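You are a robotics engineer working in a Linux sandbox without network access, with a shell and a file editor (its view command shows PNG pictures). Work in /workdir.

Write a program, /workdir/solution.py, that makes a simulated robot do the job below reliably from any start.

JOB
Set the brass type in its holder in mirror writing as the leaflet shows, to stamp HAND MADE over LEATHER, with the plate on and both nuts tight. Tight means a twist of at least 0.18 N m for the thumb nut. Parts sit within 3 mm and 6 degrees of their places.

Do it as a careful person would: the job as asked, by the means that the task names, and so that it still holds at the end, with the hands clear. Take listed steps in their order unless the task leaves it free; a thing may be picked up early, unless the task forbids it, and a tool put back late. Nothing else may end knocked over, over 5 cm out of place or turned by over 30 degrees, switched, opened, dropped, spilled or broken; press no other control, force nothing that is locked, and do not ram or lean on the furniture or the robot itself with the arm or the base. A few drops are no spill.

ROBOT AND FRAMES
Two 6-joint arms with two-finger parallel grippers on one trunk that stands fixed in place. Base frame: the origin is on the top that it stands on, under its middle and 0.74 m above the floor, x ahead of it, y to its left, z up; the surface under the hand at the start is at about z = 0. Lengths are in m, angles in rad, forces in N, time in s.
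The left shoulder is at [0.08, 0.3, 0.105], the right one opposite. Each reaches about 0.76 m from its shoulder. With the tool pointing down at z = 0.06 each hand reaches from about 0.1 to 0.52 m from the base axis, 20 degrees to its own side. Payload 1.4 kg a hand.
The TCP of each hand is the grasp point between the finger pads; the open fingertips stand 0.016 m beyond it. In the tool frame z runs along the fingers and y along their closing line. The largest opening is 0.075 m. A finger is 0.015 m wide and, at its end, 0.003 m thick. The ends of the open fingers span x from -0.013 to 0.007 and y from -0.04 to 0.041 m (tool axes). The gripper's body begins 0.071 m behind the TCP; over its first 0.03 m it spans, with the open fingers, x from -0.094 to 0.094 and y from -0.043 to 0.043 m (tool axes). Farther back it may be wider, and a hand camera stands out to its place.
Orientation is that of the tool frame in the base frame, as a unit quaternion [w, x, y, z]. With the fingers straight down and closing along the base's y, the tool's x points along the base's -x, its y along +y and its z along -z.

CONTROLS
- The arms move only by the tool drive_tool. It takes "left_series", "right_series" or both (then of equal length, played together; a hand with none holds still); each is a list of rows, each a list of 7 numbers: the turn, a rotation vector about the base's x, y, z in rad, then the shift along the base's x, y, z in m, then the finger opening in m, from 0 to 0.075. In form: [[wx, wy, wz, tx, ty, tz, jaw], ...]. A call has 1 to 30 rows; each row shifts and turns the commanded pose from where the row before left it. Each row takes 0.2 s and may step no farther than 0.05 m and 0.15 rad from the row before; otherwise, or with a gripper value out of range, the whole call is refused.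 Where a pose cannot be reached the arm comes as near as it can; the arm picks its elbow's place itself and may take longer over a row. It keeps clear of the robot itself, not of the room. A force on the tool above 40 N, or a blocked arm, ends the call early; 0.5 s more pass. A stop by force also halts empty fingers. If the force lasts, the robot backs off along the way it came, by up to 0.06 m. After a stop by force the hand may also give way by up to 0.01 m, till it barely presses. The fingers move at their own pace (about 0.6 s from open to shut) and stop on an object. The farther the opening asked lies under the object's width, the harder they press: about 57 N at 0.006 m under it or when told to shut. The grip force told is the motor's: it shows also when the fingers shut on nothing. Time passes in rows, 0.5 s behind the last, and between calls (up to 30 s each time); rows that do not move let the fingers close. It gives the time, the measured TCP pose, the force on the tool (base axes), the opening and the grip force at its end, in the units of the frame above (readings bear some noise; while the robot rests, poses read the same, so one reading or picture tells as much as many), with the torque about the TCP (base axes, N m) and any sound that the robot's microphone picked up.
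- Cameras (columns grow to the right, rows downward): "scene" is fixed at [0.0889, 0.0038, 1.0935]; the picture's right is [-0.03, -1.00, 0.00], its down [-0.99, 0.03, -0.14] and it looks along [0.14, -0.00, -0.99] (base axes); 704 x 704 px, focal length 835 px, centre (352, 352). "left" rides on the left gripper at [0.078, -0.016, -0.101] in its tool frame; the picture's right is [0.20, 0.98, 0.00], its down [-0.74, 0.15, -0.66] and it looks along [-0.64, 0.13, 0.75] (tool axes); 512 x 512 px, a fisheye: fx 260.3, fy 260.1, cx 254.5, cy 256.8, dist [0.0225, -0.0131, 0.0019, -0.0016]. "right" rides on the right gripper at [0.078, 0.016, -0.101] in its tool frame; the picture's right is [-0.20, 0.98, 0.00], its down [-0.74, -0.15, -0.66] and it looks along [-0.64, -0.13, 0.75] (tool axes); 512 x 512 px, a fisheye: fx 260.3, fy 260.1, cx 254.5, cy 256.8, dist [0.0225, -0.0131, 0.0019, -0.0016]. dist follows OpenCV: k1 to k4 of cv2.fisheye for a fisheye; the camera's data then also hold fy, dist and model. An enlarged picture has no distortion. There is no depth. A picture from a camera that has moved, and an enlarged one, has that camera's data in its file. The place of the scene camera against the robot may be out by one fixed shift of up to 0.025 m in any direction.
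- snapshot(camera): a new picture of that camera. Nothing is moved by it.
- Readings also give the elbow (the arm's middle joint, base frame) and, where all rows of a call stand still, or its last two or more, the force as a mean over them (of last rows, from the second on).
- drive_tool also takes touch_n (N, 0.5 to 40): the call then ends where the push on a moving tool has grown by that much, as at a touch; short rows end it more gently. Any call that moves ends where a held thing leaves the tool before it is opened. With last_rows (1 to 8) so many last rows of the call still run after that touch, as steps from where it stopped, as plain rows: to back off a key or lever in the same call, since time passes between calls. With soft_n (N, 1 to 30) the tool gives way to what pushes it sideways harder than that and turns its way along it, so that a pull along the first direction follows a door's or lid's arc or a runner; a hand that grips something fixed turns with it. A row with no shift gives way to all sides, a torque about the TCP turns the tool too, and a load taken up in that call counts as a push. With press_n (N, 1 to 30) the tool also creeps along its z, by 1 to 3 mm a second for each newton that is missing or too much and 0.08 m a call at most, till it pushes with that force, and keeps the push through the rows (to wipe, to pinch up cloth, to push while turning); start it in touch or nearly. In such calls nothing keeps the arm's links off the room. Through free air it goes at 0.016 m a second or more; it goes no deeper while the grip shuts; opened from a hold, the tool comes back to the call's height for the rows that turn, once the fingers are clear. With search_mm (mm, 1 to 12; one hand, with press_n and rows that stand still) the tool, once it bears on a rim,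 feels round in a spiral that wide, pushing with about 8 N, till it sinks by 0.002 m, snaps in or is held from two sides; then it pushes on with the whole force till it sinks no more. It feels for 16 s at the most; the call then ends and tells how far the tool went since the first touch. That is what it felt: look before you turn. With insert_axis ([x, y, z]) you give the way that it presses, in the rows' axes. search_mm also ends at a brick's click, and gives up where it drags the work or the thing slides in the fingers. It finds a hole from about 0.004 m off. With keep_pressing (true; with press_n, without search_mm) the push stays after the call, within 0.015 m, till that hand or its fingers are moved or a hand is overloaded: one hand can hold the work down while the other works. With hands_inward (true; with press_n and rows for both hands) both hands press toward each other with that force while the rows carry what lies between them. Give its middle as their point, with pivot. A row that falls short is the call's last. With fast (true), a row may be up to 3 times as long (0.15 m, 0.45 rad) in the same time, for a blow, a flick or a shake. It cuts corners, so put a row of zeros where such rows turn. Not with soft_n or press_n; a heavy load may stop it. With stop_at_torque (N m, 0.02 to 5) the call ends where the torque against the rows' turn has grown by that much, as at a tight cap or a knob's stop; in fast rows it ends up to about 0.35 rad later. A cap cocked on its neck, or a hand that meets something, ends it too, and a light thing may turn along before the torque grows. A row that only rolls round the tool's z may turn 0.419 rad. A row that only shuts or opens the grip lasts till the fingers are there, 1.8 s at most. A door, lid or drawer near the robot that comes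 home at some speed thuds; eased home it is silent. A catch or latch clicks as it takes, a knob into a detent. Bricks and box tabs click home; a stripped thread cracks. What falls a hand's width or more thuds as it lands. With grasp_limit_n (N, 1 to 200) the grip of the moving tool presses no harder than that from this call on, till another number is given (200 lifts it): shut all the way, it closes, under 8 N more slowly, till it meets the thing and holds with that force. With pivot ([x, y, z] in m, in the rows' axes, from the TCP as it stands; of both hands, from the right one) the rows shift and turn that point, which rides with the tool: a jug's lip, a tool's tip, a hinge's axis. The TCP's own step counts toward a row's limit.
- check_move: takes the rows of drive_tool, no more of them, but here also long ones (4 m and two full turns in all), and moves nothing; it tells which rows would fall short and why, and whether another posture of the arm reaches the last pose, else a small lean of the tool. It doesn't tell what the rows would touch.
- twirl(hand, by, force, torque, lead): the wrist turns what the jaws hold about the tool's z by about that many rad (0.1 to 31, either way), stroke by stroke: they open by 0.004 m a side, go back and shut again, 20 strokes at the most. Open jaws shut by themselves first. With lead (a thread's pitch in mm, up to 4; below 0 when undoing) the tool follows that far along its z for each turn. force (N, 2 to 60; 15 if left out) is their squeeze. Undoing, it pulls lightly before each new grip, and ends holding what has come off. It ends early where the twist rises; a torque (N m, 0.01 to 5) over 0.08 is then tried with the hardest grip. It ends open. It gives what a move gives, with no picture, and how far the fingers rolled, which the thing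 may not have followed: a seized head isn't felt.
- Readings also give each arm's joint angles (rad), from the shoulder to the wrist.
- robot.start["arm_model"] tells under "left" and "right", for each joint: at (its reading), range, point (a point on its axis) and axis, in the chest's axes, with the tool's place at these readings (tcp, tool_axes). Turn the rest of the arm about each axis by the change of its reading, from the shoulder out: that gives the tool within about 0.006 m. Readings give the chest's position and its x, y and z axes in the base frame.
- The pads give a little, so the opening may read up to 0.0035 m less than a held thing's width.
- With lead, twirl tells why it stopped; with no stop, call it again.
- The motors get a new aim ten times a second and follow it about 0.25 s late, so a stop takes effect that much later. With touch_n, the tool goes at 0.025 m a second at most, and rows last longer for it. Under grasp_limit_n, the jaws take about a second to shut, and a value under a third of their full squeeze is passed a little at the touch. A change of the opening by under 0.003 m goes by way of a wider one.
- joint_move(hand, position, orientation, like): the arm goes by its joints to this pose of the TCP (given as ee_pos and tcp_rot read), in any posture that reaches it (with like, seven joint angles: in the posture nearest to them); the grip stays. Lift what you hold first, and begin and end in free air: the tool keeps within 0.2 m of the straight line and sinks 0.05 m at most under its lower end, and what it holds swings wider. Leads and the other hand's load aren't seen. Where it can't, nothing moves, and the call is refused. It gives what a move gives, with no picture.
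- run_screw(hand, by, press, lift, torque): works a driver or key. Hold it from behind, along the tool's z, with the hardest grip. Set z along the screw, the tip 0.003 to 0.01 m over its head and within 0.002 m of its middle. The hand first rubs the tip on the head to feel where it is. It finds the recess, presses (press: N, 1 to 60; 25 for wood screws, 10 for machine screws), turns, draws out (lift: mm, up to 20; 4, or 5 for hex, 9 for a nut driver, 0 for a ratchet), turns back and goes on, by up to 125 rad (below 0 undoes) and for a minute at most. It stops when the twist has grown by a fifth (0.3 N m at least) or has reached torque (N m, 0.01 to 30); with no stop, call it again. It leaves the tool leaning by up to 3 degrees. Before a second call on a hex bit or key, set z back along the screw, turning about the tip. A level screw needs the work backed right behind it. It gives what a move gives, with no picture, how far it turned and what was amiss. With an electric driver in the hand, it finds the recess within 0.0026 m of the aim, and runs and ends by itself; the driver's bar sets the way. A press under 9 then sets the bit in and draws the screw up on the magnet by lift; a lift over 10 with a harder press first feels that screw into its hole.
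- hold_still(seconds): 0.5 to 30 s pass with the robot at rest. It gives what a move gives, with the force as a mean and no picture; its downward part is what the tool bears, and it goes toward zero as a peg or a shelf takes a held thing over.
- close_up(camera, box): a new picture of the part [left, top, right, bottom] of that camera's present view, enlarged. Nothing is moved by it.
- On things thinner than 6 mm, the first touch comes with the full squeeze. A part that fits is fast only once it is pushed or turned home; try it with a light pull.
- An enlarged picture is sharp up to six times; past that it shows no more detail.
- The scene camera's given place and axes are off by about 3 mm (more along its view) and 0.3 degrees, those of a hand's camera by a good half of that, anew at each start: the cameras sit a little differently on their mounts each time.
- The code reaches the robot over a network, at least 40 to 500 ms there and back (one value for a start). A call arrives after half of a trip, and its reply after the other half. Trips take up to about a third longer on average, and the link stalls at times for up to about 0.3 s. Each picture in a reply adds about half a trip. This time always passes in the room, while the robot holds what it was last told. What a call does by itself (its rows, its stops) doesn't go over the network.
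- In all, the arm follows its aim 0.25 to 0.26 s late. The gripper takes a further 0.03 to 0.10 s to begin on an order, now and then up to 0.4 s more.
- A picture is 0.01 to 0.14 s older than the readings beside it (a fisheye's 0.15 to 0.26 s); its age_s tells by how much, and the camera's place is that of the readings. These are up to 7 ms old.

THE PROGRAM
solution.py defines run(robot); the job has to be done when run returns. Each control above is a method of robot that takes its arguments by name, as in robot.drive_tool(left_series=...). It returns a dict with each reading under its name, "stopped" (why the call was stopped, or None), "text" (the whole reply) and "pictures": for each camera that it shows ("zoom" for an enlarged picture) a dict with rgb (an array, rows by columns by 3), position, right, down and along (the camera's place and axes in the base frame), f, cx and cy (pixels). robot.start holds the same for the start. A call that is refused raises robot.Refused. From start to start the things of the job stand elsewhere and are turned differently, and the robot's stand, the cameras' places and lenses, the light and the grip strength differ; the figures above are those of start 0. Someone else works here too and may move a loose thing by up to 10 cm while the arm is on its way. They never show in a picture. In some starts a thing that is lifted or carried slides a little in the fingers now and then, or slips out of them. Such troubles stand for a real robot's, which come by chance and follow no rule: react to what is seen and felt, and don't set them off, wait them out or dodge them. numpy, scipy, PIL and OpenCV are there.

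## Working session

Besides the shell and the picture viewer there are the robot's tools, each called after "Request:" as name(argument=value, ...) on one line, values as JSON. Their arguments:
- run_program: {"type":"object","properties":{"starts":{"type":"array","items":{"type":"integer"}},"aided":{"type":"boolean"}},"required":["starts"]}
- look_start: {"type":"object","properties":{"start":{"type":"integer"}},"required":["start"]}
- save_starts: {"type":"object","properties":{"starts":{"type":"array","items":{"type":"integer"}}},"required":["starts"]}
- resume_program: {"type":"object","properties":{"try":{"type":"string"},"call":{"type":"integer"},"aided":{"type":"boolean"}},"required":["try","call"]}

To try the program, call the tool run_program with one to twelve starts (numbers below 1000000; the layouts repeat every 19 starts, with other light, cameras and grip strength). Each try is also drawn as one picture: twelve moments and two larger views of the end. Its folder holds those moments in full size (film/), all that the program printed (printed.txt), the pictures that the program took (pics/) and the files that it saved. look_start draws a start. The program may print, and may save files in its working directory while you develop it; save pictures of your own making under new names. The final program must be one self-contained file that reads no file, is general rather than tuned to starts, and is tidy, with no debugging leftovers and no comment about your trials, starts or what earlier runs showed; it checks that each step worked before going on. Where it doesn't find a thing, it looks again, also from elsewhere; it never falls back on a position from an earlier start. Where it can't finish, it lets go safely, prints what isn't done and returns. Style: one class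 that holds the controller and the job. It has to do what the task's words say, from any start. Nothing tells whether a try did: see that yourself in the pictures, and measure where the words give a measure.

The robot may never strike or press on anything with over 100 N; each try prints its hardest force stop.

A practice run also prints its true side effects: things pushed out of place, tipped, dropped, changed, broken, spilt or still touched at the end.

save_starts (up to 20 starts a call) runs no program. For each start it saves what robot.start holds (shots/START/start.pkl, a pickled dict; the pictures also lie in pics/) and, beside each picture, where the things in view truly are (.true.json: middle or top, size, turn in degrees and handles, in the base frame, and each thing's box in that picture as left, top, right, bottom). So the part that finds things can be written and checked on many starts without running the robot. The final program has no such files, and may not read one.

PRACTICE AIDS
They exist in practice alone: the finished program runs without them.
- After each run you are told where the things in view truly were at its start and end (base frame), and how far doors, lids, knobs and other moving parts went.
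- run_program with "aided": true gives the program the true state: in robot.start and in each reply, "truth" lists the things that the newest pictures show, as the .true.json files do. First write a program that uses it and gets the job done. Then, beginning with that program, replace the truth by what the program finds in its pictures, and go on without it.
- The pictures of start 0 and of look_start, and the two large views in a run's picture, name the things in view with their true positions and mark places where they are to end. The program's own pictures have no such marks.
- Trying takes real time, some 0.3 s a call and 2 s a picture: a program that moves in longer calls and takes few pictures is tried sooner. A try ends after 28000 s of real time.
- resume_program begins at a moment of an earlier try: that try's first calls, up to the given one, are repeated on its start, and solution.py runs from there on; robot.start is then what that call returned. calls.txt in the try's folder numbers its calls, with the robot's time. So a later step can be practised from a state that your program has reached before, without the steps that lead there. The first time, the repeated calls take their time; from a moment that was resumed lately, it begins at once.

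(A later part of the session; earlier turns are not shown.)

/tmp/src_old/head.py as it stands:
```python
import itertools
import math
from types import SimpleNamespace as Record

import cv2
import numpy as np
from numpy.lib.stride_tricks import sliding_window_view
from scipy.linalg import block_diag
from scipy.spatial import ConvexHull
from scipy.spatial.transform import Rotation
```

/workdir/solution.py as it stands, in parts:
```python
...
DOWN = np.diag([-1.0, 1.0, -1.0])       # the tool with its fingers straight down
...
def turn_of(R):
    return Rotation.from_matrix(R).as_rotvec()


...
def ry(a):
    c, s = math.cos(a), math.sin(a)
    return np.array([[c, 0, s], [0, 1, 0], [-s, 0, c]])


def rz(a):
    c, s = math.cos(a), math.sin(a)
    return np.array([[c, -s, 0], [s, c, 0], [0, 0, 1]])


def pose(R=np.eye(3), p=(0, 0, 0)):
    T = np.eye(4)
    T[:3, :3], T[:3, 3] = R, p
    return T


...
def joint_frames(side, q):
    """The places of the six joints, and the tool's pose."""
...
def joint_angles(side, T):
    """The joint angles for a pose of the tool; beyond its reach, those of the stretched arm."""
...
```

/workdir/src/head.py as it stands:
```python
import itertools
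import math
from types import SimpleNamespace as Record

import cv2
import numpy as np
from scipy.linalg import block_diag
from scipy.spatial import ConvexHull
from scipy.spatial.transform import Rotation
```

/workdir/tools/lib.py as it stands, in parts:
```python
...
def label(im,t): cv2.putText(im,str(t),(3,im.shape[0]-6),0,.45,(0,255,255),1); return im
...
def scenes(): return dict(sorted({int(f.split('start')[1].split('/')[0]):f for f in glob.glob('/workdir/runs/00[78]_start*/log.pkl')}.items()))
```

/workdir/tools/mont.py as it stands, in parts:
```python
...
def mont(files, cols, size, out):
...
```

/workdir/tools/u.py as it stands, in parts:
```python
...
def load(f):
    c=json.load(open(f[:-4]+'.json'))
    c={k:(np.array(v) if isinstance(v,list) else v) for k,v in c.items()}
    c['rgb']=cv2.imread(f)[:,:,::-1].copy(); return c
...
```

```bash
cd /workdir && cat src/b_parts.py src/c_vision.py
```

```text
# ---------------------------------------------------------------- the parts

# The raised letters as seen from above, as outlines in tenths of a millimetre.
GLYPHS = {
    "A": ["-9 62 9 62 62 -62 36 -62 22 -28 -22 -28 -36 -62 -62 -62", "0 20 11 -5 -11 -5"],
    "B": ["44 62 0 62 -19 57 -30 45 -34 29 -30 15 -21 4 -36 -5 -44 -25 -39 -44 -24 -58 -5 -62 44 -62",
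          "20 39 3 39 -7 33 -7 21 3 13 20 13", "20 -10 -5 -10 -16 -18 -16 -31 -5 -38 20 -38"],
    "D": ["57 62 8 62 -20 56 -40 41 -52 21 -56 0 -52 -21 -40 -41 -20 -56 8 -62 57 -62",
          "33 39 5 39 -15 32 -27 16 -31 0 -27 -16 -15 -32 5 -39 33 -39"],
    "E": ["38 62 -38 62 -38 39 14 39 14 12 -35 12 -35 -11 14 -11 14 -39 -38 -39 -38 -62 38 -62"],
    "F": ["35 62 -35 62 -35 39 10 39 10 14 -35 14 -35 -9 10 -9 10 -62 35 -62"],
    "H": ["53 62 28 62 28 12 -28 12 -28 62 -53 62 -53 -62 -28 -62 -28 -11 28 -11 28 -62 53 -62"],
    "K": ["56 62 31 62 31 16 -11 62 -43 62 10 5 -56 -62 -19 -62 31 -8 31 -62 56 -62"],
    "L": ["38 62 13 62 13 -39 -38 -39 -38 -62 38 -62"],
    "M": ["60 62 35 62 0 18 -35 62 -60 62 -60 -62 -35 -62 -35 24 0 -19 35 24 35 -62 60 -62"],
    "N": ["57 62 36 62 -32 -20 -32 62 -57 62 -57 -62 -36 -62 32 20 32 -62 57 -62"],
    "R": ["49 62 10 62 -11 57 -23 43 -26 26 -21 8 -10 -3 -25 -21 -50 -62 -21 -62 0 -28 12 -15 24 -12 24 -62 49 -62",
          "24 39 8 38 -1 31 -1 20 8 12 24 11"],
    "T": ["53 62 -53 62 -53 39 -12 39 -12 -62 12 -62 12 39 53 39"],
    "*": ["0 63 -46 0 0 -63 46 0"]}
OUTLINES = {letter: [np.array(o.split(), float).reshape(-1, 2) * 0.98e-4 for o in outlines]
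            for letter, outlines in GLYPHS.items()}

# A piece of type: the origin is in its middle, z points to its face and y to the letter's head.
PIECE_BOTTOM, PIECE_SHOULDER, PIECE_FACE = -0.0125, 0.0116, 0.0132
PIECE_BLOCKS = [((-0.00785, 0.00785), (-0.00985, 0.00985), (PIECE_BOTTOM, -0.004)),
                ((-0.00793, 0.00793), (-0.00793, 0.00793), (-0.004, PIECE_SHOULDER))]
PIECE_CORNERS = np.vstack([box_corners(*block) for block in PIECE_BLOCKS])
PIECES = {letter: model([box(*block) for block in PIECE_BLOCKS], 0.001,
                        sides((0.0072, 0.0072), PIECE_SHOULDER) + [loop(o, PIECE_FACE) for o in outlines],
                        PIECE_BLOCKS, 0.00062)
          for letter, outlines in {**OUTLINES, None: []}.items()}

# The holder: the origin is in the middle of its top, x runs along it and y toward the row with the gap.
ROWS = {0.017: "HAND MADE"[::-1], -0.017: "*LEATHER*"[::-1]}
POCKETS = {(0.019 * (k - 4), y): letter for y, row in ROWS.items() for k, letter in enumerate(row) if letter != " "}
POCKET_HALF, POCKET_DEPTH = (0.0085, 0.0105), 0.008
STUDS, STUD_HEIGHT = [(-0.122, 0.0), (0.122, 0.0)], 0.013
HOLDER_HALF, HOLDER_THICKNESS = (0.14, 0.033), 0.017
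HOLDER = model([box((-0.14, 0.14), (-0.033, 0.033), (-HOLDER_THICKNESS, 0))]
               + [cylinder(0.003, (0, STUD_HEIGHT - 0.001), c) for c in STUDS], 0.003,
               sides(HOLDER_HALF, 0) + sides(HOLDER_HALF, -HOLDER_THICKNESS)
               + [side for c in POCKETS for side in sides(POCKET_HALF, 0, c)]
               + [loop(ring(0.002, centre=c), STUD_HEIGHT) for c in STUDS],
               sunk=[side for c in POCKETS for side in sides(POCKET_HALF, -POCKET_DEPTH, c)],
               openings=[rectangle(POCKET_HALF, c) for c in POCKETS])

# The plate: the origin is in the middle of its top.
PLATE_HALF, PLATE_THICKNESS, WINDOW_HALF = (0.138, 0.0292), 0.004, (0.0855, 0.00915)
PLATE_OPENINGS = [rectangle(WINDOW_HALF, (0, y)) for y in ROWS] + [ring(0.0038, centre=c) for c in STUDS]
PLATE = model([box((-0.138, 0.138), (-0.0292, 0.0292), (-PLATE_THICKNESS, 0))], 0.003,
              sides(PLATE_HALF, 0) + sides(PLATE_HALF, -PLATE_THICKNESS) + [loop(o, 0) for o in PLATE_OPENINGS],
              sunk=[loop(o, -PLATE_THICKNESS) for o in PLATE_OPENINGS], openings=PLATE_OPENINGS)

# A thumb nut: the origin is in its middle.
NUT_RADIUS, NUT_HALF = 0.0122, 0.005
NUT_CORNERS = np.vstack([at_height(ring(r), s * z) for r, z in ((NUT_RADIUS, 0.0042), (0.0115, NUT_HALF))
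                         for s in (1, -1)])
NUT = model([hull(NUT_CORNERS)], 0.0012,
            [loop(ring(r, 48), s * z) for r, z in ((NUT_RADIUS, 0.0042), (0.0115, NUT_HALF), (0.0034, NUT_HALF))
             for s in (1, -1)])

# The slab that the work lies on: the origin is in the middle of its top, x runs along it.
SLAB_HALF, SLAB_TOP = (0.349, 0.1243), 0.012
SLAB = model([box((-0.35, 0.35), (-0.125, 0.125), (-SLAB_TOP, 0))], 0.008, sides(SLAB_HALF, 0))
# ---------------------------------------------------------------- fitting models to pictures

def view_of(picture):
    """A picture with its camera; the camera's pose is the one that was read until it is corrected."""
    u, _, vt = np.linalg.svd(np.c_[picture["right"], picture["down"], picture["along"]])
    rgb, read = np.asarray(picture["rgb"]), pose(u @ vt, picture["position"])
    return Record(rgb=rgb, smooth=cv2.GaussianBlur(rgb.astype(np.float32), (0, 0), 0.7), size=np.array(rgb.shape[1::-1]),
                  read=read, pose=read, blockers=[], dist=picture.get("dist"),
                  focal=np.array([picture["f"], picture.get("fy", picture["f"])]),
                  centre=np.array([picture["cx"], picture["cy"]]) - 0.5)


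def pixels(view, points):
    points = (points - view.pose[:3, 3]) @ view.pose[:3, :3]
    xy, z = points[..., :2], points[..., 2:]
    if view.dist is None:
        return view.centre + view.focal * xy / np.maximum(z, 1e-3)
    r = np.linalg.norm(xy, axis=-1, keepdims=True) + 1e-12
    t = np.arctan2(r, z)
    return view.centre + view.focal * xy / r * t * np.polyval([*view.dist[::-1], 1], np.minimum(t, 1.3) ** 2)


def in_view(view, uv, border=4):
    return ((uv > border) & (uv < view.size - border)).all(-1)


def in_sight(view, points, border=4):
    return in_view(view, pixels(view, points), border) & ~hidden(view.blockers, points, view.pose[:3, 3])


def pixel_size(view, point):
    """The width of a pixel at this point, in metres."""
    return (point - view.pose[:3, 3]) @ view.pose[:3, 2] / view.focal[0]


def along_ray(view, point, z):
    """Where the ray through the point has the height z."""
    eye = view.pose[:3, 3]
    return eye + (point - eye) * (z - eye[2]) / (point[2] - eye[2])


def sample(image, uv):
    uv = uv.astype(np.float32)
    return cv2.remap(image, uv[..., 0], uv[..., 1], cv2.INTER_LINEAR, borderMode=cv2.BORDER_REPLICATE)


def flatten(view, plane, low, high, cell):
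    """The picture laid out on a plane's x (columns) and y (rows), and which cells it shows."""
    x, y = np.meshgrid(np.arange(low[0], high[0], cell), np.arange(low[1], high[1], cell))
    uv = pixels(view, apply(plane, np.dstack([x, y, 0 * x])))
    blur = 0.4 * cell / max(pixel_size(view, apply(plane, [x.mean(), y.mean(), 0])), cell / 20)
    image = cv2.GaussianBlur(view.smooth, (0, 0), blur) if blur > 0.6 else view.smooth
    return sample(image, uv), in_view(view, uv, 1)


def seen_edges(view, shape, T):
    """The model's edge points in sight, their directions, and how exactly each can be placed."""
    eye, bulge = apply(inv(T), view.pose[:3, 3]), shape.bulge
    across = unit(np.cross(shape.along, eye - shape.points))
    outward = (across * unit(bulge)).sum(1, keepdims=True)
    outline = abs(outward) > 0.7        # a rounded edge is exact only as part of the outline
    radius = np.linalg.norm(bulge, axis=1, keepdims=True)
    points = shape.points + outline * (radius * np.sign(outward) * across - bulge)
    seen = ~hidden(shape.cores, points, eye)
    for k, shaft in enumerate(shape.shafts):
        sunk = shape.shaft_of == k
        p = points[sunk]
        seen[sunk] = distance([shaft], p + (eye - p) * p[:, 2:] / (p[:, 2:] - eye[2])) < -0.0003
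    seen[seen] = in_sight(view, apply(T, points[seen]))
    return points[seen], shape.along[seen], np.where(outline | (radius == 0), 1.0, 0.1)[seen, 0]


def edge_maps(image, shown):
    """For eight directions, how clearly an edge runs that way at each cell (0 to 1)."""
    root = np.sqrt(image + 10)
    gx, gy = (cv2.Sobel(root, cv2.CV_32F, *d) / 4 for d in ((1, 0), (0, 1)))
    xx, xy, yy = (gx * gx).sum(2), (gx * gy).sum(2), (gy * gy).sum(2)
    shown = cv2.erode(shown.astype(np.uint8), np.ones((3, 3)))
    maps = []
    for a in np.arange(8) * np.pi / 8:
        lead = np.maximum(math.cos(2 * a) * (yy - xx) - 2 * math.sin(2 * a) * xy, 0)
        maps.append(cv2.GaussianBlur(shown * (lead / (xx + yy + 0.12)) ** 2, (0, 0), 0.8))
    return np.array(maps, np.float32)


def search(view, shape, poses, reach, cell, keep=4, peaks=1, most=120):
    """Slides each pose by up to reach, level with the first; gives the best few as (score, pose)."""
    level, eye = shift(z=poses[0][2, 3]), view.pose[:3, 3]

    def drop(p):
        return (p + (eye - p) * (p[:, 2:] - level[2, 3]) / np.minimum(p[:, 2:] - eye[2], -0.01))[:, :2]

    drawn = []
    for T in poses:
        points, along, _ = seen_edges(view, shape, T)
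        if len(points) >= 12:
            pick = np.linspace(0, len(points) - 1, min(most, len(points))).astype(int)
            p = drop(apply(T, points[pick]))
            d = drop(apply(T, points[pick] + 1e-4 * along[pick])) - p
            drawn.append((T, p, np.round(np.arctan2(d[:, 1], d[:, 0]) * 8 / np.pi).astype(int) % 8))
    if not drawn:
        return []
    n = int(reach / cell)
    spots = np.vstack([p for _, p, _ in drawn])
    low, high = spots.min(0) - n * cell, spots.max(0) + (n + 2) * cell
    if (high - low).max() > 1500 * cell:
        return []
    maps, found = edge_maps(*flatten(view, level, low, high, cell)), []
    for T, p, directions in drawn:
        scores = np.zeros((2 * n + 1, 2 * n + 1), np.float32)
        for direction, (i, j) in zip(directions, np.round((p - low) / cell).astype(int)):
            scores += maps[direction, j - n:j + n + 1, i - n:i + n + 1]
        stretch = (eye[2] - T[2, 3]) / (eye[2] - level[2, 3]) * cell
        for _ in range(peaks):
            _, score, _, (i, j) = cv2.minMaxLoc(scores)
            found.append((score / len(p), shift((i - n) * stretch, (j - n) * stretch) @ T))
            cv2.circle(scores, (i, j), 15, 0, -1)
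    best, some = [], shape.points[::9]
    for score, T in sorted(found, key=lambda f: -f[0]):
        if len(best) < keep and all(abs(apply(T, some) - apply(B, some)).max() > 5 * cell for _, B in best):
            best.append((score, T))
    return best


def measure_edges(view, T, points, along, exact, width):
    """For each point: how far off the nearest edge lies (m), how clear and exact it is, and how a twist moves it."""
    if not len(points):
        return np.zeros(0), np.zeros(0), np.zeros(0), np.zeros((0, 6))
    uv = pixels(view, apply(T, points))
    slope = np.stack([pixels(view, apply(T, points + 1e-6 * e)) - uv for e in np.eye(3)], 2) * 1e6
    tangent = unit(np.einsum("nij,nj->ni", slope, along))
    normal = tangent[:, ::-1] * [-1, 1]
    pull = np.einsum("ni,nij->nj", normal, slope)
    size = pixel_size(view, apply(T, points.mean(0)))
    sigma = max(width / size, 1.0)
    step = max(0.5, sigma / 5)
    s = np.arange(-14, 15) * step
    line = uv[:, None] + s[:, None] * normal[:, None]
    profile = sum(sample(view.smooth, line + k * step * tangent[:, None]) for k in (-3, -1, 1, 3)) / 4
    rise = np.linalg.norm(profile[:, 2:] - profile[:, :-2], axis=2)
    strength = rise[:, 1:-1] / np.sqrt(profile[:, 2:-2].max(2) + 10)
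    peak = (rise[:, 1:-1] >= rise[:, :-2]) & (rise[:, 1:-1] > rise[:, 2:])
    clear = peak * strength ** 2 / (strength ** 2 + 0.5 ** 2)
    k, n = (clear * np.exp(-0.5 * (s[2:-2] / sigma) ** 2)).argmax(1), np.arange(len(uv))
    a, b, c = rise[n, k], rise[n, k + 1], rise[n, k + 2]
    offset = s[k + 2] + step * np.clip(0.5 * (a - c) / np.minimum(a - 2 * b + c, -1e-6), -1, 1)
    return offset * size, clear[n, k], exact, np.c_[pull, np.cross(points, pull)] * size


def refine(views, shape, T, prior, width, expected=None):
    """Draws the model on to the edges in the views, from up to about width away.

    prior is the covariance of the pose round expected. Gives the pose, its covariance
    and the share of the model's edges that were found.
    """
    expected = T if expected is None else expected
    fine = max(0.00018, min(pixel_size(v, T[:3, 3]) for v in views))
    widths, stiffness = np.geomspace(max(width, fine), fine, 5), np.linalg.inv(prior)
    for w in [widths[0], *widths, fine]:
        offset, clear, exact, J = map(np.concatenate,
                                      zip(*(measure_edges(v, T, *seen_edges(v, shape, T), w) for v in views)))
        if len(offset) < 12:
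            return Record(pose=T, cov=prior, share=0.0, count=0)
        x, away = np.zeros(6), twist_of(inv(T) @ expected)
        for _ in range(4):
            trust = clear * (exact if w < 0.0005 else 1) / (1 + ((offset - J @ x) / (0.7 * w)) ** 2) ** 2 / w ** 2
            information = J.T @ (J * trust[:, None]) + stiffness
            x = np.linalg.solve(information, J.T @ (trust * offset) + stiffness @ away)
        T = T @ twist(x)
    found = (abs(offset - J @ x) < 1.2 * fine + 0.0003 * (1 - exact)) * np.minimum(clear / 0.3, 1)
    return Record(pose=T, cov=np.linalg.inv(information), share=float(found.mean()), count=len(offset))


def best_of(fits):
    return max(fits, key=lambda fit: fit.share, default=Record(share=0.0))


def upright_spread(T, metres, degrees):
    """A covariance given along the world's axes, for a part with the pose T."""
    A = adjoint(pose(T[:3, :3].T))
    return A @ spread(metres, degrees) @ A.T
```

```bash
cd /workdir && cat src/d_arm.py src/e_find.py dev/collect.py tools/lib.py; cat /tmp/v2.py
```

```text
# ---------------------------------------------------------------- the arms
# Joint angles are zero with the upper arm upright, the forearm level and the fingers down.

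SIDE = {"left": 1, "right": -1}
LINKS = np.array([(0.06, 0.3, 0.064), (0.02, 0, 0.041), (0, 0, 0.264), (0.245, 0, 0.06), (0, 0, -0.074), (0, 0, 0)])
JOINT_TURNS = (rz, ry, ry, ry, rx, rz)
WRIST_TO_TCP = np.array([-0.0441, 0, -0.1663])
LOWEST = np.array([-2.58, -1.536, -1.536, -3.107, -1.536, -2.059])
HIGHEST = np.array([2.58, 2.059, 1.483, -0.035, 1.536, 2.059])
# How far the true arm may be from its readings: joint zeros, sag, its base, its camera's mount.
JOINT_ERROR, SAG, BASE_ERROR, MOUNT_ERROR = slice(0, 6), slice(6, 9), slice(9, 15), slice(15, 21)
ERROR_SPREAD = np.r_[[0.035] * 6, [0.02] * 3, [0.018] * 3, [0.02] * 3, [0.0015] * 3, [0.004] * 3]


def joint_frames(side, q):
    """The places of the six joints, and the tool's pose."""
    R, p, places = np.eye(3), np.zeros(3), []
    for link, joint_turn, a in zip(LINKS * [1, side, 1], JOINT_TURNS, q):
        p = p + R @ link
        R = R @ joint_turn(a)
        places.append(p)
    return np.array(places), pose(R @ DOWN, p + R @ WRIST_TO_TCP)


def joint_angles(side, T):
    """The joint angles for a pose of the tool; beyond its reach, those of the stretched arm."""
    M = T[:3, :3] @ DOWN
    x, y, z = T[:3, 3] - M @ WRIST_TO_TCP - (0.06, 0.3 * side, 0.105)
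    heading = math.atan2(y, x)
    N = rz(-heading) @ M
    pitch = math.atan2(N[0, 2], N[2, 2])
    r, z = math.hypot(x, y) - 0.02 + 0.074 * math.sin(pitch), z + 0.074 * math.cos(pitch)
    upper, fore = 0.264, math.hypot(0.245, 0.06)
    bend = math.acos(min(1, max(-1, (r * r + z * z - upper ** 2 - fore ** 2) / (2 * upper * fore))))
    shoulder = math.atan2(r, z) - math.atan2(fore * math.sin(bend), upper + fore * math.cos(bend))
    elbow = bend - math.atan2(0.245, 0.06)
    return np.array([heading, shoulder, elbow, pitch - shoulder - elbow, math.asin(-N[1, 2]),
                     math.atan2(N[1, 0], N[1, 1])])


def joint_error(q, error):
    """How far the joints truly are from their readings q."""
    pitch = q[1] + q[2] + q[3]
    hand = -0.15 * math.sin(pitch)
    forearm = 0.245 * math.cos(q[1] + q[2]) + 0.06 * math.sin(q[1] + q[2]) + hand
    levers = np.array([0.264 * math.sin(q[1]) + forearm - 0.35, forearm - 0.2, hand])
    return error[JOINT_ERROR] + np.r_[0, error[SAG] * levers, 0, 0]


def true_tool(arm, q, error=None):
    error = arm.error if error is None else error
    return twist(error[BASE_ERROR]) @ joint_frames(arm.side, q + joint_error(q, error))[1]


def true_camera(arm, q, error=None):
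    error = arm.error if error is None else error
    return true_tool(arm, q, error) @ arm.mount @ twist(error[MOUNT_ERROR])


def readings_for(arm, T):
    """The joint readings at which the tool truly has the pose T."""
    q = joint_angles(arm.side, arm.from_world @ T)
    return q - joint_error(q, arm.error)


def leeway(q):
    """How far the arm is from its nearest limit, in rad."""
    return min((q - LOWEST).min(), (HIGHEST - q).min(), q[2] + 1.0)


def slopes(function, x):
    """A function's value and its derivatives."""
    value = function(x)
    return value, np.transpose([function(x + 1e-6 * e) - value for e in np.eye(len(x))]) * 1e6


def sighting_error(arm, q, mark, seen, x):
    """The twist between a landmark as seen and as the arm's and the landmark's errors x have it."""
    return twist_of(inv(seen) @ inv(true_camera(arm, q, x[:-6])) @ mark.pose @ twist(x[-6:]))


def solve_arm(arm, marks, sightings):
    """Sets the arm's errors from sightings of landmarks; gives them with the landmarks' and their covariance."""
    n = len(ERROR_SPREAD)
    prior = block_diag(np.diag(ERROR_SPREAD ** -2.0), *[np.linalg.inv(m.cov) for m in marks])
    x = np.r_[arm.error, np.zeros(6 * len(marks))]
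    for _ in range(4):
        information, pull = prior.copy(), -prior @ x
        for q, k, fit in sightings:
            slots = np.r_[:n, n + 6 * k:n + 6 * k + 6]
            error, J = slopes(lambda y: sighting_error(arm, q, marks[k], fit.pose, y), x[slots])
            A = adjoint(inv(fit.pose) @ inv(arm.mount))
            weight = np.linalg.inv(4 * fit.cov + A @ spread(0.0004, 0.15) @ A.T)
            information[np.ix_(slots, slots)] += J.T @ weight @ J
            pull[slots] -= J.T @ weight @ error
        x += np.linalg.solve(information, pull)
    arm.error, arm.from_world = x[:n], inv(twist(x[BASE_ERROR]))
    return x, np.linalg.inv(information)
# ---------------------------------------------------------------- finding the parts

def resting(corners, R, xy, floor):
    """The pose of a part with the turn R that stands on the floor."""
    return pose(R, (*xy[:2], floor - (corners @ R[2]).min()))


def headings(R, span, step):
    return [rz(a) @ R for a in np.radians(np.arange(0, span, step))]


# The ways in which a part can lie at rest.
PIECE_RESTS = [np.eye(3), ry(np.pi / 2), rx(np.radians(97)), rx(np.pi)]
NUT_RESTS = [np.eye(3), rx(np.pi / 2)]


def glyph_images(cell=0.0004, half=0.0068):
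    n, images = round(2 * half / cell), {}
    for letter, outlines in OUTLINES.items():
        image = np.zeros((8 * n, 8 * n), np.float32)
        cv2.fillPoly(image, [np.round((o + half) / cell * 8).astype(np.int32) for o in outlines], 1.0)
        images[letter] = cv2.GaussianBlur(cv2.resize(image, (n, n), interpolation=cv2.INTER_AREA), (0, 0), 0.8)
    return images


GLYPH_IMAGES = glyph_images()


def read_letter(view, T):
    """The letters that a piece's face may bear, as (likeness, letter, pose), the likeliest first."""
    found = []
    for quarter in range(4):
        turned = T @ pose(rz(quarter * np.pi / 2))
        face, _ = flatten(view, turned @ shift(z=PIECE_FACE), (-0.0078, -0.0078), (0.0079, 0.0079), 0.0004)
        found += [(float(cv2.matchTemplate(face[..., 0] + face[..., 1], glyph, cv2.TM_CCOEFF_NORMED).max()),
                   letter, turned) for letter, glyph in GLYPH_IMAGES.items()]
    return sorted(found, key=lambda f: -f[0])


def brassiness(image):
    red, green, blue = np.moveaxis(image, -1, 0)
    return np.clip(((red - blue) / (red + green + blue + 40) - 0.02) / 0.05, 0, 1) * (green > 0.6 * red)


def brass_spots(view, low, high):
    """The middles of the piece-sized patches of brass between two corners of the table."""
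    level, cell = shift(z=0.02), 0.002
    image, shown = flatten(view, level, low, high, cell)
    brass = brassiness(image) * shown
    near, around = cv2.GaussianBlur(brass, (0, 0), 3), cv2.blur(brass, (41, 41))
    j, i = np.nonzero((near == cv2.dilate(near, np.ones((7, 7)))) & (near > 0.2) & (around < 0.45))
    spots = at_height(np.c_[i, j] * cell + low, 0.02)[np.argsort(-near[j, i])]
    return spots[in_sight(view, spots, 12)]


def brass_share(view, T):
    """How much of a piece's outline is filled with brass."""
    inner = apply(T, box_corners(*[np.linspace(-h, h, 4) for h in (0.006, 0.007, 0.011)]))
    return float(brassiness(sample(view.smooth, pixels(view, inner)[None])).mean())


def fit_piece(view, poses, reach, metres, degrees, keep=5):
    """The piece that fits best near one of the poses, with its letter if that can be read."""
    size = pixel_size(view, poses[0][:3, 3])
    cell, fits = min(max(size, 0.0004), 0.0007), []
    for _, T in search(view, PIECES[None], poses, reach, cell, keep, most=80):
        prior = upright_spread(T, metres, degrees)
        fit = refine([view], PIECES[None], T, prior, 2 * cell)
        fit.letter, fit.share = None, fit.share * min(1, brass_share(view, fit.pose) / 0.3)
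        if T[:3, 2] @ unit(view.pose[:3, 3] - T[:3, 3]) > 0.35 and fit.share > 0.4:
            likeness, letter, _ = (guesses := read_letter(view, fit.pose))[0]
            if likeness > 0.7:
                fit = best_of(refine([view], PIECES[letter], B, upright_spread(B, metres, degrees), cell)
                              for other, same, B in guesses[:4] if same == letter and other > likeness - 0.05)
                fit.letter, fit.share, fit.likeness = letter, fit.share + 0.1, likeness
                fit.lead = likeness - next(other for other, same, _ in guesses if same != letter)
            else:
                fit.share -= 0.15
        fits.append(fit)
    return best_of(fits)


def piece_at(view, spot, floors, reach=0.014):
    """The piece at rest that shows at this spot."""
    turns = [R for rest, span in zip(PIECE_RESTS, (180, 360, 360, 180)) for R in headings(rest, span, 10)]
    poses = [resting(PIECE_CORNERS, R, along_ray(view, spot, floor + 0.011), floor) for floor in floors for R in turns]
    return fit_piece(view, poses, reach, (0.003, 0.003, 0.0008), (0.7, 0.7, 6))
import pickle
def run(robot):
    r=robot.start; rows={}; out={'start':{k:v for k,v in r.items() if k!='text'}}
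    for h,s in SIDE.items():
        T=pose(Rotation.from_quat(np.roll(r[h+'_tcp_rot'],-1)).as_matrix(),r[h+'_ee_pos']); q0=joint_angles(s,T)
        a=s*1.8; q1=joint_angles(s,pose(rz(a)@ry(-.3)@DOWN,[.06+.37*math.cos(a),.3*s+.37*math.sin(a),.12]))
        P=[joint_frames(s,q0+(q1-q0)*t)[1] for t in np.linspace(0,1,17)]
        rows[h+'_series']=[[*map(float,turn_of(B[:3,:3]@A[:3,:3].T)),*map(float,B[:3,3]-A[:3,3]),.075] for A,B in zip(P,P[1:])]
    r=robot.drive_tool(**rows); out['park']=r
    r=robot.snapshot(camera='scene'); out['snap']=r; v=view_of(r['pictures']['scene']); C=inv(v.read); out['tiles']=[]
    for x in (.14,.41):
        for y in np.linspace(-.45,.45,5):
            uv=pixels(v,apply(C,box_corners((x-.155,x+.155),(y-.135,y+.135),(0,.03)))).clip(0,704)
            w=max((uv.max(0)-uv.min(0)).max(),117); c=((uv.max(0)+uv.min(0))/2).clip(w/2,704-w/2)
            r=robot.close_up(camera='scene',box=[int(b) for b in (*(c-w/2),*(c+w/2))]); out['tiles'].append((x,y,r['pictures']['zoom']))
    out['zoomreply']={k:v for k,v in r.items() if k!='pictures'}
    pickle.dump(out,open('log.pkl','wb'))
import os; os.environ['OMP_NUM_THREADS']='1'; os.environ['OPENBLAS_NUM_THREADS']='1'
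import glob, sys, pickle, json, time
sys.path.insert(0,'/workdir/tools')
from mont import mont
from u import load
for _f in ['/workdir/src/head.py']+sorted(glob.glob('/workdir/src/[a-z]_*.py')): exec(compile(open(_f).read(),_f,'exec'))
def quatR(q): return Rotation.from_quat([q[1],q[2],q[3],q[0]]).as_matrix()
def draw(view,shape,T,size=400,pad=1.3,im=None,col=(0,255,0)):
    P,_,_=seen_edges(view,shape,T); P=P if len(P) else shape.points; uv=pixels(view,apply(T,P)); ok=in_view(view,uv)
    if ok.any(): uv=uv[ok]
    c=(uv.min(0)+uv.max(0))/2; h=max((uv.max(0)-uv.min(0)).max()/2*pad,10); s=size/(2*h)
    M=np.array([[s,0,size/2-s*c[0]],[0,s,size/2-s*c[1]]]); im=cv2.warpAffine(np.ascontiguousarray(view.rgb[:,:,::-1]),M,(size,size),flags=cv2.INTER_CUBIC)
    im=(255*(im/255.)**0.75).astype(np.uint8)
    for p in uv@M[:,:2].T+M[:,2]: cv2.circle(im,tuple(np.round(p*8).astype(int)),7,(0,0,255),-1,cv2.LINE_AA,3)
    return im
def label(im,t): cv2.putText(im,str(t),(3,im.shape[0]-6),0,.45,(0,255,255),1); return im
def closed(o,z): return at_height(np.r_[o,o[:1]],z)

np.set_printoptions(precision=4,suppress=True,linewidth=170)
def scenes(): return dict(sorted({int(f.split('start')[1].split('/')[0]):f for f in glob.glob('/workdir/runs/00[78]_start*/log.pkl')}.items()))
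import sys; sys.path.insert(0,'/workdir/tools')
from lib import *
import re
ims=[]; OUT={}
for s,fn in scenes().items():
    if len(sys.argv)>1 and str(s) not in sys.argv[1:]: continue
    L=pickle.load(open(fn,'rb')); v=view_of(L['snap']['pictures']['scene']); tiles=[view_of(t[2]) for t in L['tiles']]; t0=time.time()
    r=search(v,SLAB,[pose(rz(a),(.33,0,SLAB_TOP+dz)) for dz in (0,-.015,.015) for a in np.radians(np.arange(-100,-79,1.))],.25,.004)
    f=best_of([refine([v],SLAB,T,spread(.015,[.1,.1,2]),.006) for _,T in r]); 
    slab=shift(z=SLAB_TOP+.004-f.pose[2,3])
    for t in tiles+[v]: t.pose=slab@t.read
    S=slab@f.pose; found=[]; tried=0
    for t,(x,y,_) in zip(tiles,L['tiles']):
        for p in brass_spots(t,np.array([x-.145,y-.125]),np.array([x+.145,y+.125])):
            loc=apply(inv(S),p)
            if loc[1]>.185 and abs(loc[0])<.24: continue
            if any(hidden(placed(g.pose,PIECES[None].solids,.003),along_ray(t,p,-.01)[None],t.pose[:3,3])[0] for g in found): continue
            floors=[z for z in (0,SLAB_TOP) if (lambda d:d<.012 if z else d>-.012)((abs(apply(inv(S),along_ray(t,p,z+.011))[:2])-SLAB_HALF).max())]
            g=piece_at(t,p,floors); tried+=1; g.view=t
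            if g.share>.55: found.append(g)
            elif g.share>0: ims.append(label(draw(t,PIECES[g.letter],g.pose,size=150),f'{s} no {g.share:.2f}'))
    tr={tuple(t['centre']):t for t in L['start']['truth'][1:]+L['snap']['truth'][1:]}.values()
    E=[];bad=[]
    for t in tr:
        g=min(found,key=lambda g:np.linalg.norm(g.pose[:2,3]-t['centre'][:2])); n='*' if 'diamond' in t['name'] else t['name'].split()[1].upper()
        d=g.pose[:3,3]-t['centre']; tilt=np.degrees(angle(g.pose[:3,2],UP)); g.truth=t if np.linalg.norm(d)<.03 else None
        if np.linalg.norm(d)>.03: bad.append(('miss',n,t['centre'])); continue
        E.append(d); dy=(np.degrees(math.atan2(g.pose[1,0],g.pose[0,0]))-t['yaw']+180)%360-180
        if n in 'HN*': dy=(dy+90)%180-90
        if abs(tilt-t['tilt'])>4 or (g.letter!=n and (t['tilt']==0 or g.letter)) or (t['tilt']==0 and abs(dy)>5): bad.append((n,g.letter,round(tilt),t['tilt'],round(dy))); ims.append(label(draw(g.view,PIECES[g.letter],g.pose,size=150),f'{s} {n} {g.share:.2f}'))
    print(s,len(found),'tried',tried,''.join(sorted(g.letter or '?' for g in found)),'min share %.2f lik %.2f lead %.2f'%(min(g.share for g in found),min(getattr(g,'likeness',1) for g in found),min(getattr(g,'lead',1) for g in found)),(np.std(E,0)*1e3).round(1),bad,round(time.time()-t0,1),flush=True)
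    OUT[s]=[(g.pose,g.letter,getattr(g,'truth',None),g.view.pose) for g in found]
pickle.dump(OUT,open('/tmp/v2.pkl','wb'))
if ims: mont(ims[:96],12,150,'/tmp/a.png')
```

View /workdir/start0/pics/000_scene.png

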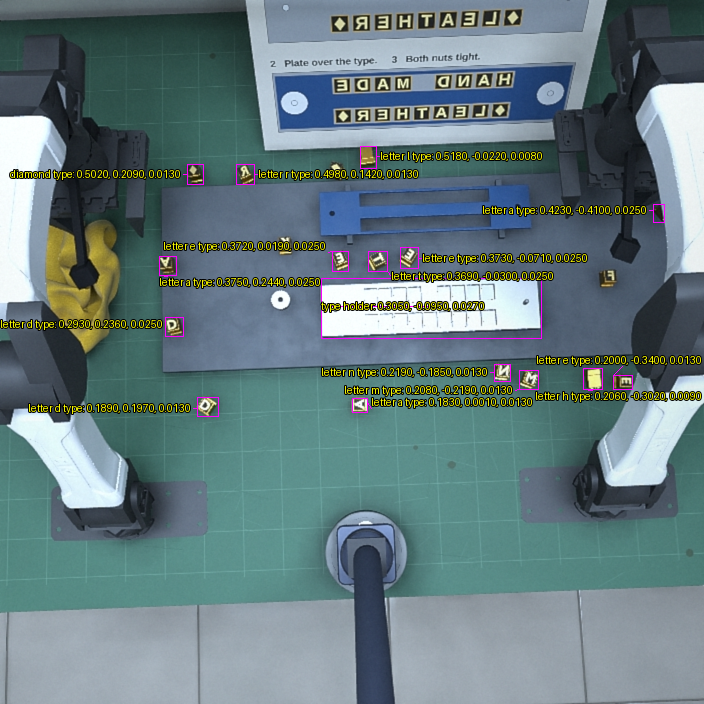

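```bash
cd /workdir && python3 - <<'E'
import sys; sys.path.insert(0,'tools')
from lib import *
ims=[]
for s,fn in scenes().items():
    L=pickle.load(open(fn,'rb')); im=np.ascontiguousarray(L['snap']['pictures']['scene']['rgb'][:,:,::-1]); ims.append(label(im,s))
mont(ims,4,420,'/tmp/a.png')
E
cat /tmp/v4.py; cat tools/u.py tools/mont.py
```

```text
import sys; sys.path.insert(0,'/workdir/tools')
from lib import *
CAM=pickle.load(open('/tmp/cam.pkl','rb')); ims=[]
def leaf(h,w=.21): 
    c=np.array([(-w,0,0),(w,0,0),(w,0,h),(-w,0,h),(-w,0,0)]); return model([],.008,[c[k:k+2] for k in (0,1,3)])
for s,fn in scenes().items():
    L=pickle.load(open(fn,'rb')); v=view_of(L['snap']['pictures']['scene']); v.pose=CAM[s]; S=leaf(.28); H=L['start']['truth'][0]
    r=search(v,S,[pose(rz(a)@rx(-l),(.52,-.05,0)) for a in np.radians(np.arange(-100,-79,2.)) for l in np.arange(.3,.56,.03)],.2,.004)
    f=best_of([refine([v],S,T,upright_spread(T,[.02,.02,1e-4],[.01,3,2]),.005) for _,T in r]); T=f.pose
    print(s,round(f.share,2),T[:3,3]-H['centre'],np.degrees([math.atan2(T[1,0],T[0,0]),angle(T[:3,2],UP)]).round(1))
    if s in (3,8,12,13,15,7):
        im,_=flatten(v,T@pose(rx(np.pi/2)),(-.25,-.03),(.25,.37),.001); im=np.ascontiguousarray(im[::-1,:,::-1]).astype(np.uint8)
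        for y in np.arange(0,.36,.05): cv2.line(im,(0,int((.37-y)/.001)),(40,int((.37-y)/.001)),(0,0,255))
        ims.append(im)
mont(ims,3,500,'/tmp/a.png')
import json, cv2, numpy as np, pickle, sys
sys.path.insert(0,'/workdir'); sys.path.insert(0,'/workdir/tools')
from mont import mont
np.set_printoptions(precision=4,suppress=True,linewidth=170)
def load(f):
    c=json.load(open(f[:-4]+'.json'))
    c={k:(np.array(v) if isinstance(v,list) else v) for k,v in c.items()}
    c['rgb']=cv2.imread(f)[:,:,::-1].copy(); return c
def proj(c,P):
    d=np.atleast_2d(P)-c['position']; x,y,z=d@c['right'],d@c['down'],d@c['along']
    if 'dist' in c:
        r=np.hypot(x,y)+1e-12; t=np.arctan2(r,z); k=c['dist']; td=t*(1+k[0]*t**2+k[1]*t**4+k[2]*t**6+k[3]*t**8)
        return np.c_[c['cx']+c['f']*td*x/r,c['cy']+c['fy']*td*y/r]
    return np.c_[c['cx']+c['f']*x/z,c['cy']+c['f']*y/z]
def rect(c,ctr,half,res,ax=(0,-1,0),ay=(-1,0,0)):
    u=np.arange(-half[0],half[0],res); v=np.arange(-half[1],half[1],res); U,V=np.meshgrid(u,v)
    P=np.array(ctr)+U.reshape(-1,1)*np.array(ax)+V.reshape(-1,1)*np.array(ay)
    m=proj(c,P).astype(np.float32).reshape(*U.shape,2)
    return cv2.remap(c['rgb'],m[...,0],m[...,1],cv2.INTER_CUBIC)
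import sys, cv2, numpy as np
def mont(files, cols, size, out):
    ims=[]
    for f in files:
        im=cv2.imread(f) if isinstance(f,str) else f
        h,w=im.shape[:2]; s=size/max(h,w)
        im=cv2.resize(im,(int(round(w*s)),int(round(h*s))),interpolation=cv2.INTER_AREA if s<1 else cv2.INTER_CUBIC)
        c=np.zeros((size,size,3),np.uint8); c[:im.shape[0],:im.shape[1]]=im
        if isinstance(f,str): cv2.putText(c,f.split('/')[-1][:-4],(3,12),0,0.4,(0,255,255),1)
        ims.append(c)
    while len(ims)%cols: ims.append(np.zeros((size,size,3),np.uint8))
    cv2.imwrite(out,np.vstack([np.hstack(ims[i:i+cols]) for i in range(0,len(ims),cols)]))
if __name__=='__main__':
    mont(sys.argv[4:],int(sys.argv[2]),int(sys.argv[3]),sys.argv[1])
```

View /tmp/a.png

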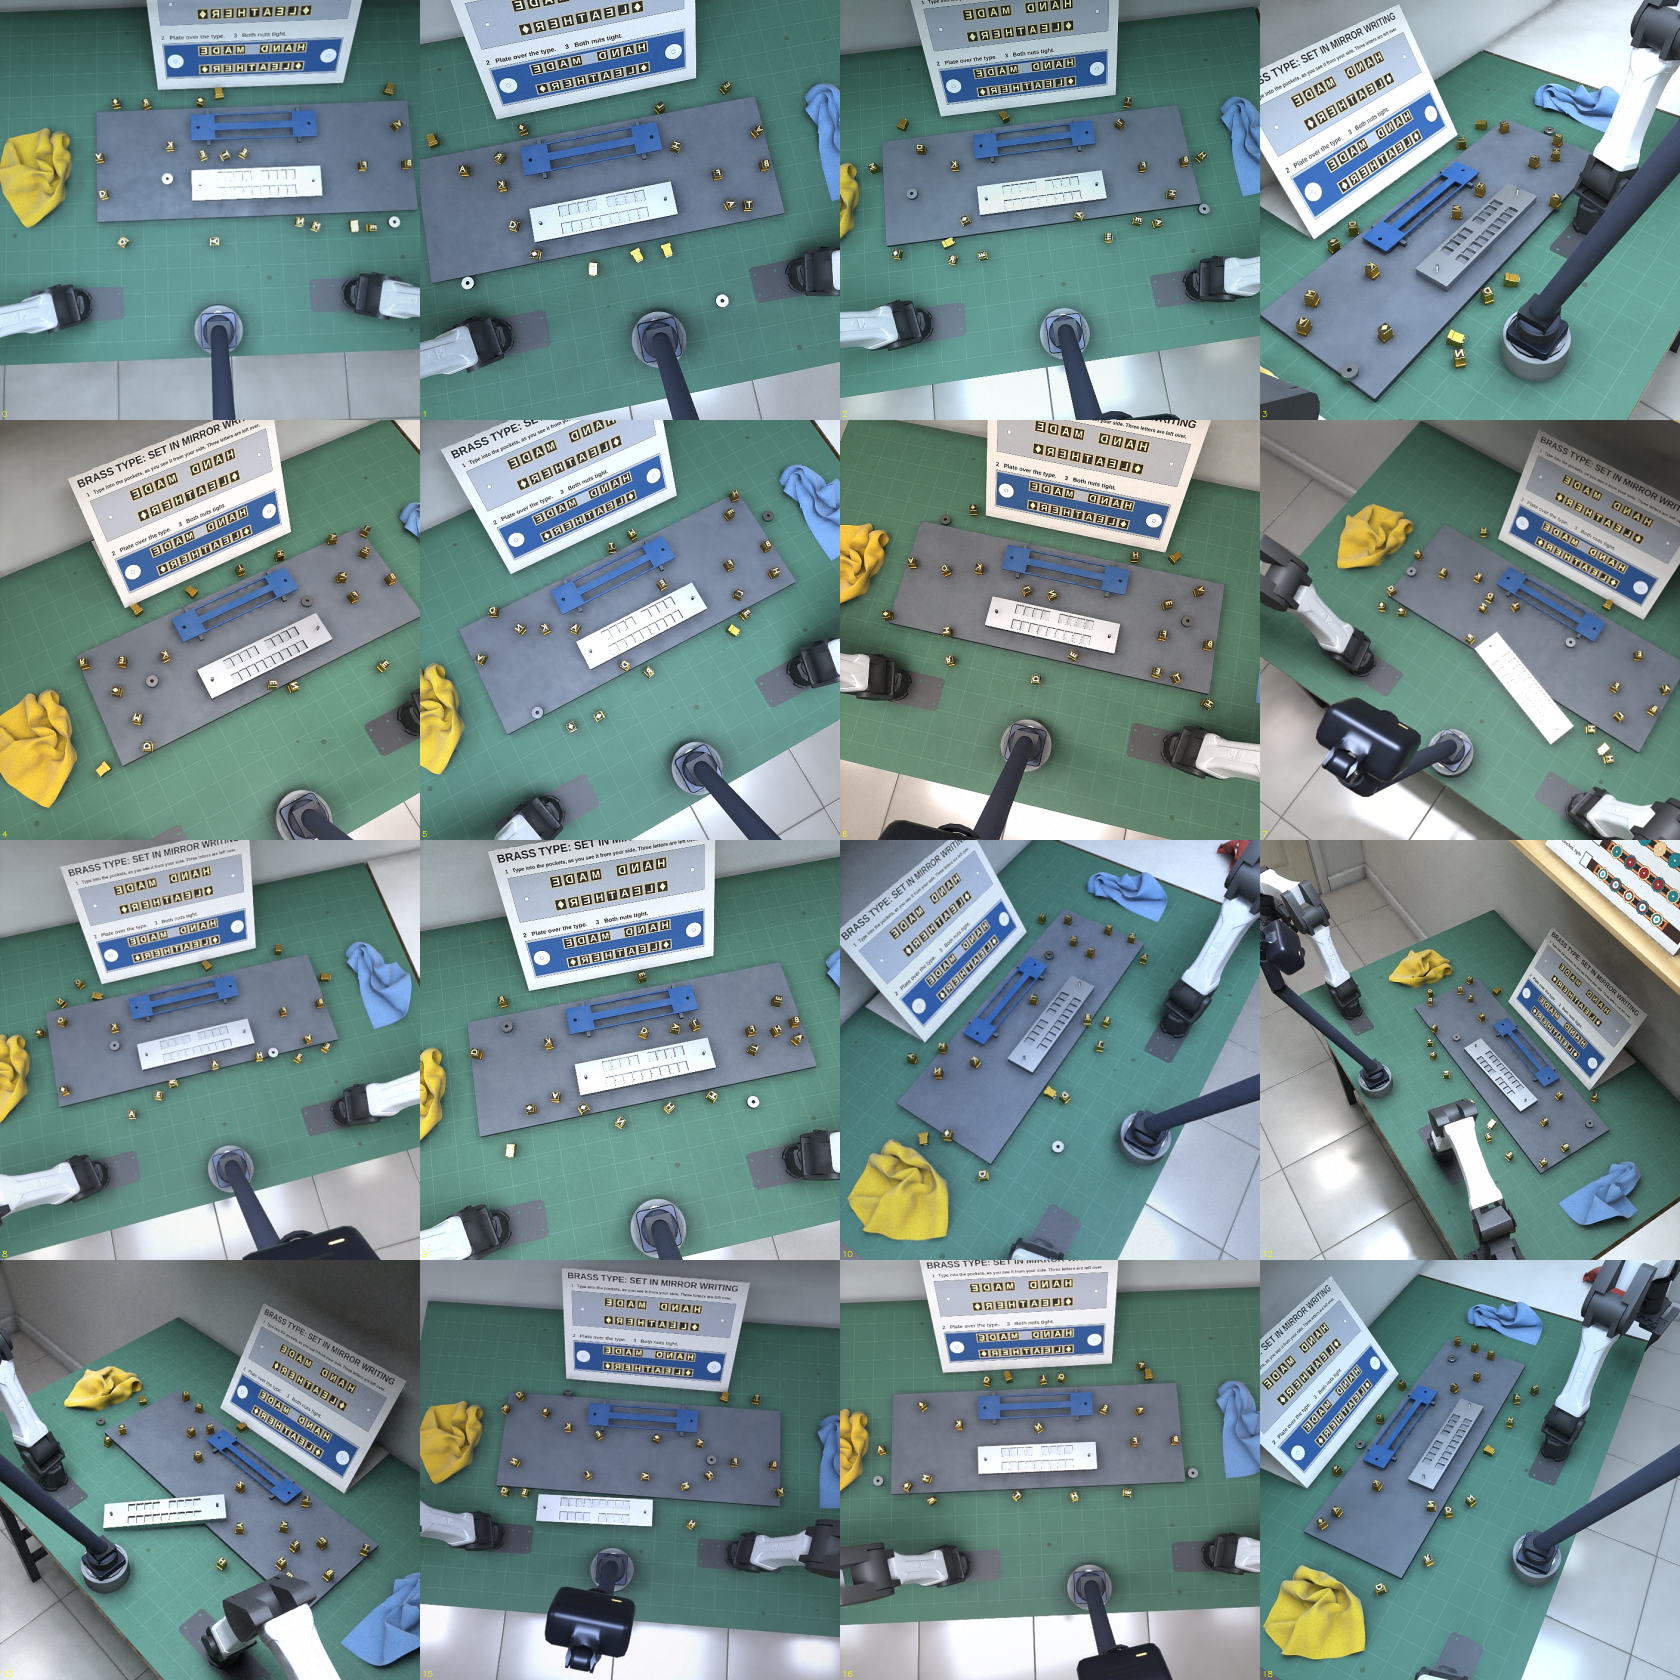

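```bash
cd /workdir && cat > dev/fric.py <<'E'
import pickle
def run(robot):
    h='right'; s=-1; LOG=[]
    def rd(r): return pose(Rotation.from_quat(np.roll(r[h+'_tcp_rot'],-1)).as_matrix(),r[h+'_ee_pos'])
    st=Record(q=joint_angles(s,rd(robot.start)))
    def go(qs,tag,still=0):
        P=[joint_frames(s,q)[1] for q in [st.q]+list(qs)]
        rows=[[*map(float,turn_of(B[:3,:3]@A[:3,:3].T)),*map(float,B[:3,3]-A[:3,3]),.03] for A,B in zip(P,P[1:])]+[[0,0,0,0,0,0,.03]]*still
        r=robot.drive_tool(right_series=rows); st.q=qs[-1]
        LOG.append((tag,st.q.copy(),rd(r),np.array(r[h+'_joint angles']),r['time_s'],np.array(r[h+'_contact_force']),np.array(r[h+'_torque'])))
        return r
    def hold(t):
        r=robot.hold_still(seconds=t); LOG.append(('hold',st.q.copy(),rd(r),np.array(r[h+'_joint angles']),r['time_s'],np.array(r[h+'_contact_force']),np.array(r[h+'_torque'])))
    q1=joint_angles(s,pose(rz(np.pi/2)@ry(-.2)@DOWN,[.3,-.12,.1]))
    r=go([st.q+(q1-st.q)*t for t in np.linspace(0,1,17)[1:]],'travel'); print(r['text'], list(r['pictures']) if r.get('pictures') else None)
    for t in (.5,.5,1,2,5): hold(t)
    d=np.array([1,1,1,2,2,2])*.002
    for sg,n in ((1,8),(-1,14),(1,12)):
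        for _ in range(n): go([st.q+sg*d],'small')
        hold(1); hold(3)
    for k in (8,-8,8,-6,6,-4,4,-10,10):
        go([st.q+k*d],'big'); hold(.5); hold(1)
    for k in (8,-8):
        go([st.q+k*d*t for t in (.25,.5,.75,1)],'ramp'); hold(.5); hold(1)
    for sg in (1,-1):
        go([st.q+sg*a*d for a in (6,-5,4,-3.5,3,-2.5,2,-1.5,1,0)],'dither'); hold(.5); hold(1)
    pickle.dump(LOG,open('log.pkl','wb'))
E
cat src/head.py src/[a-d]_*.py dev/fric.py > solution.py
```

```text
(no output)
```

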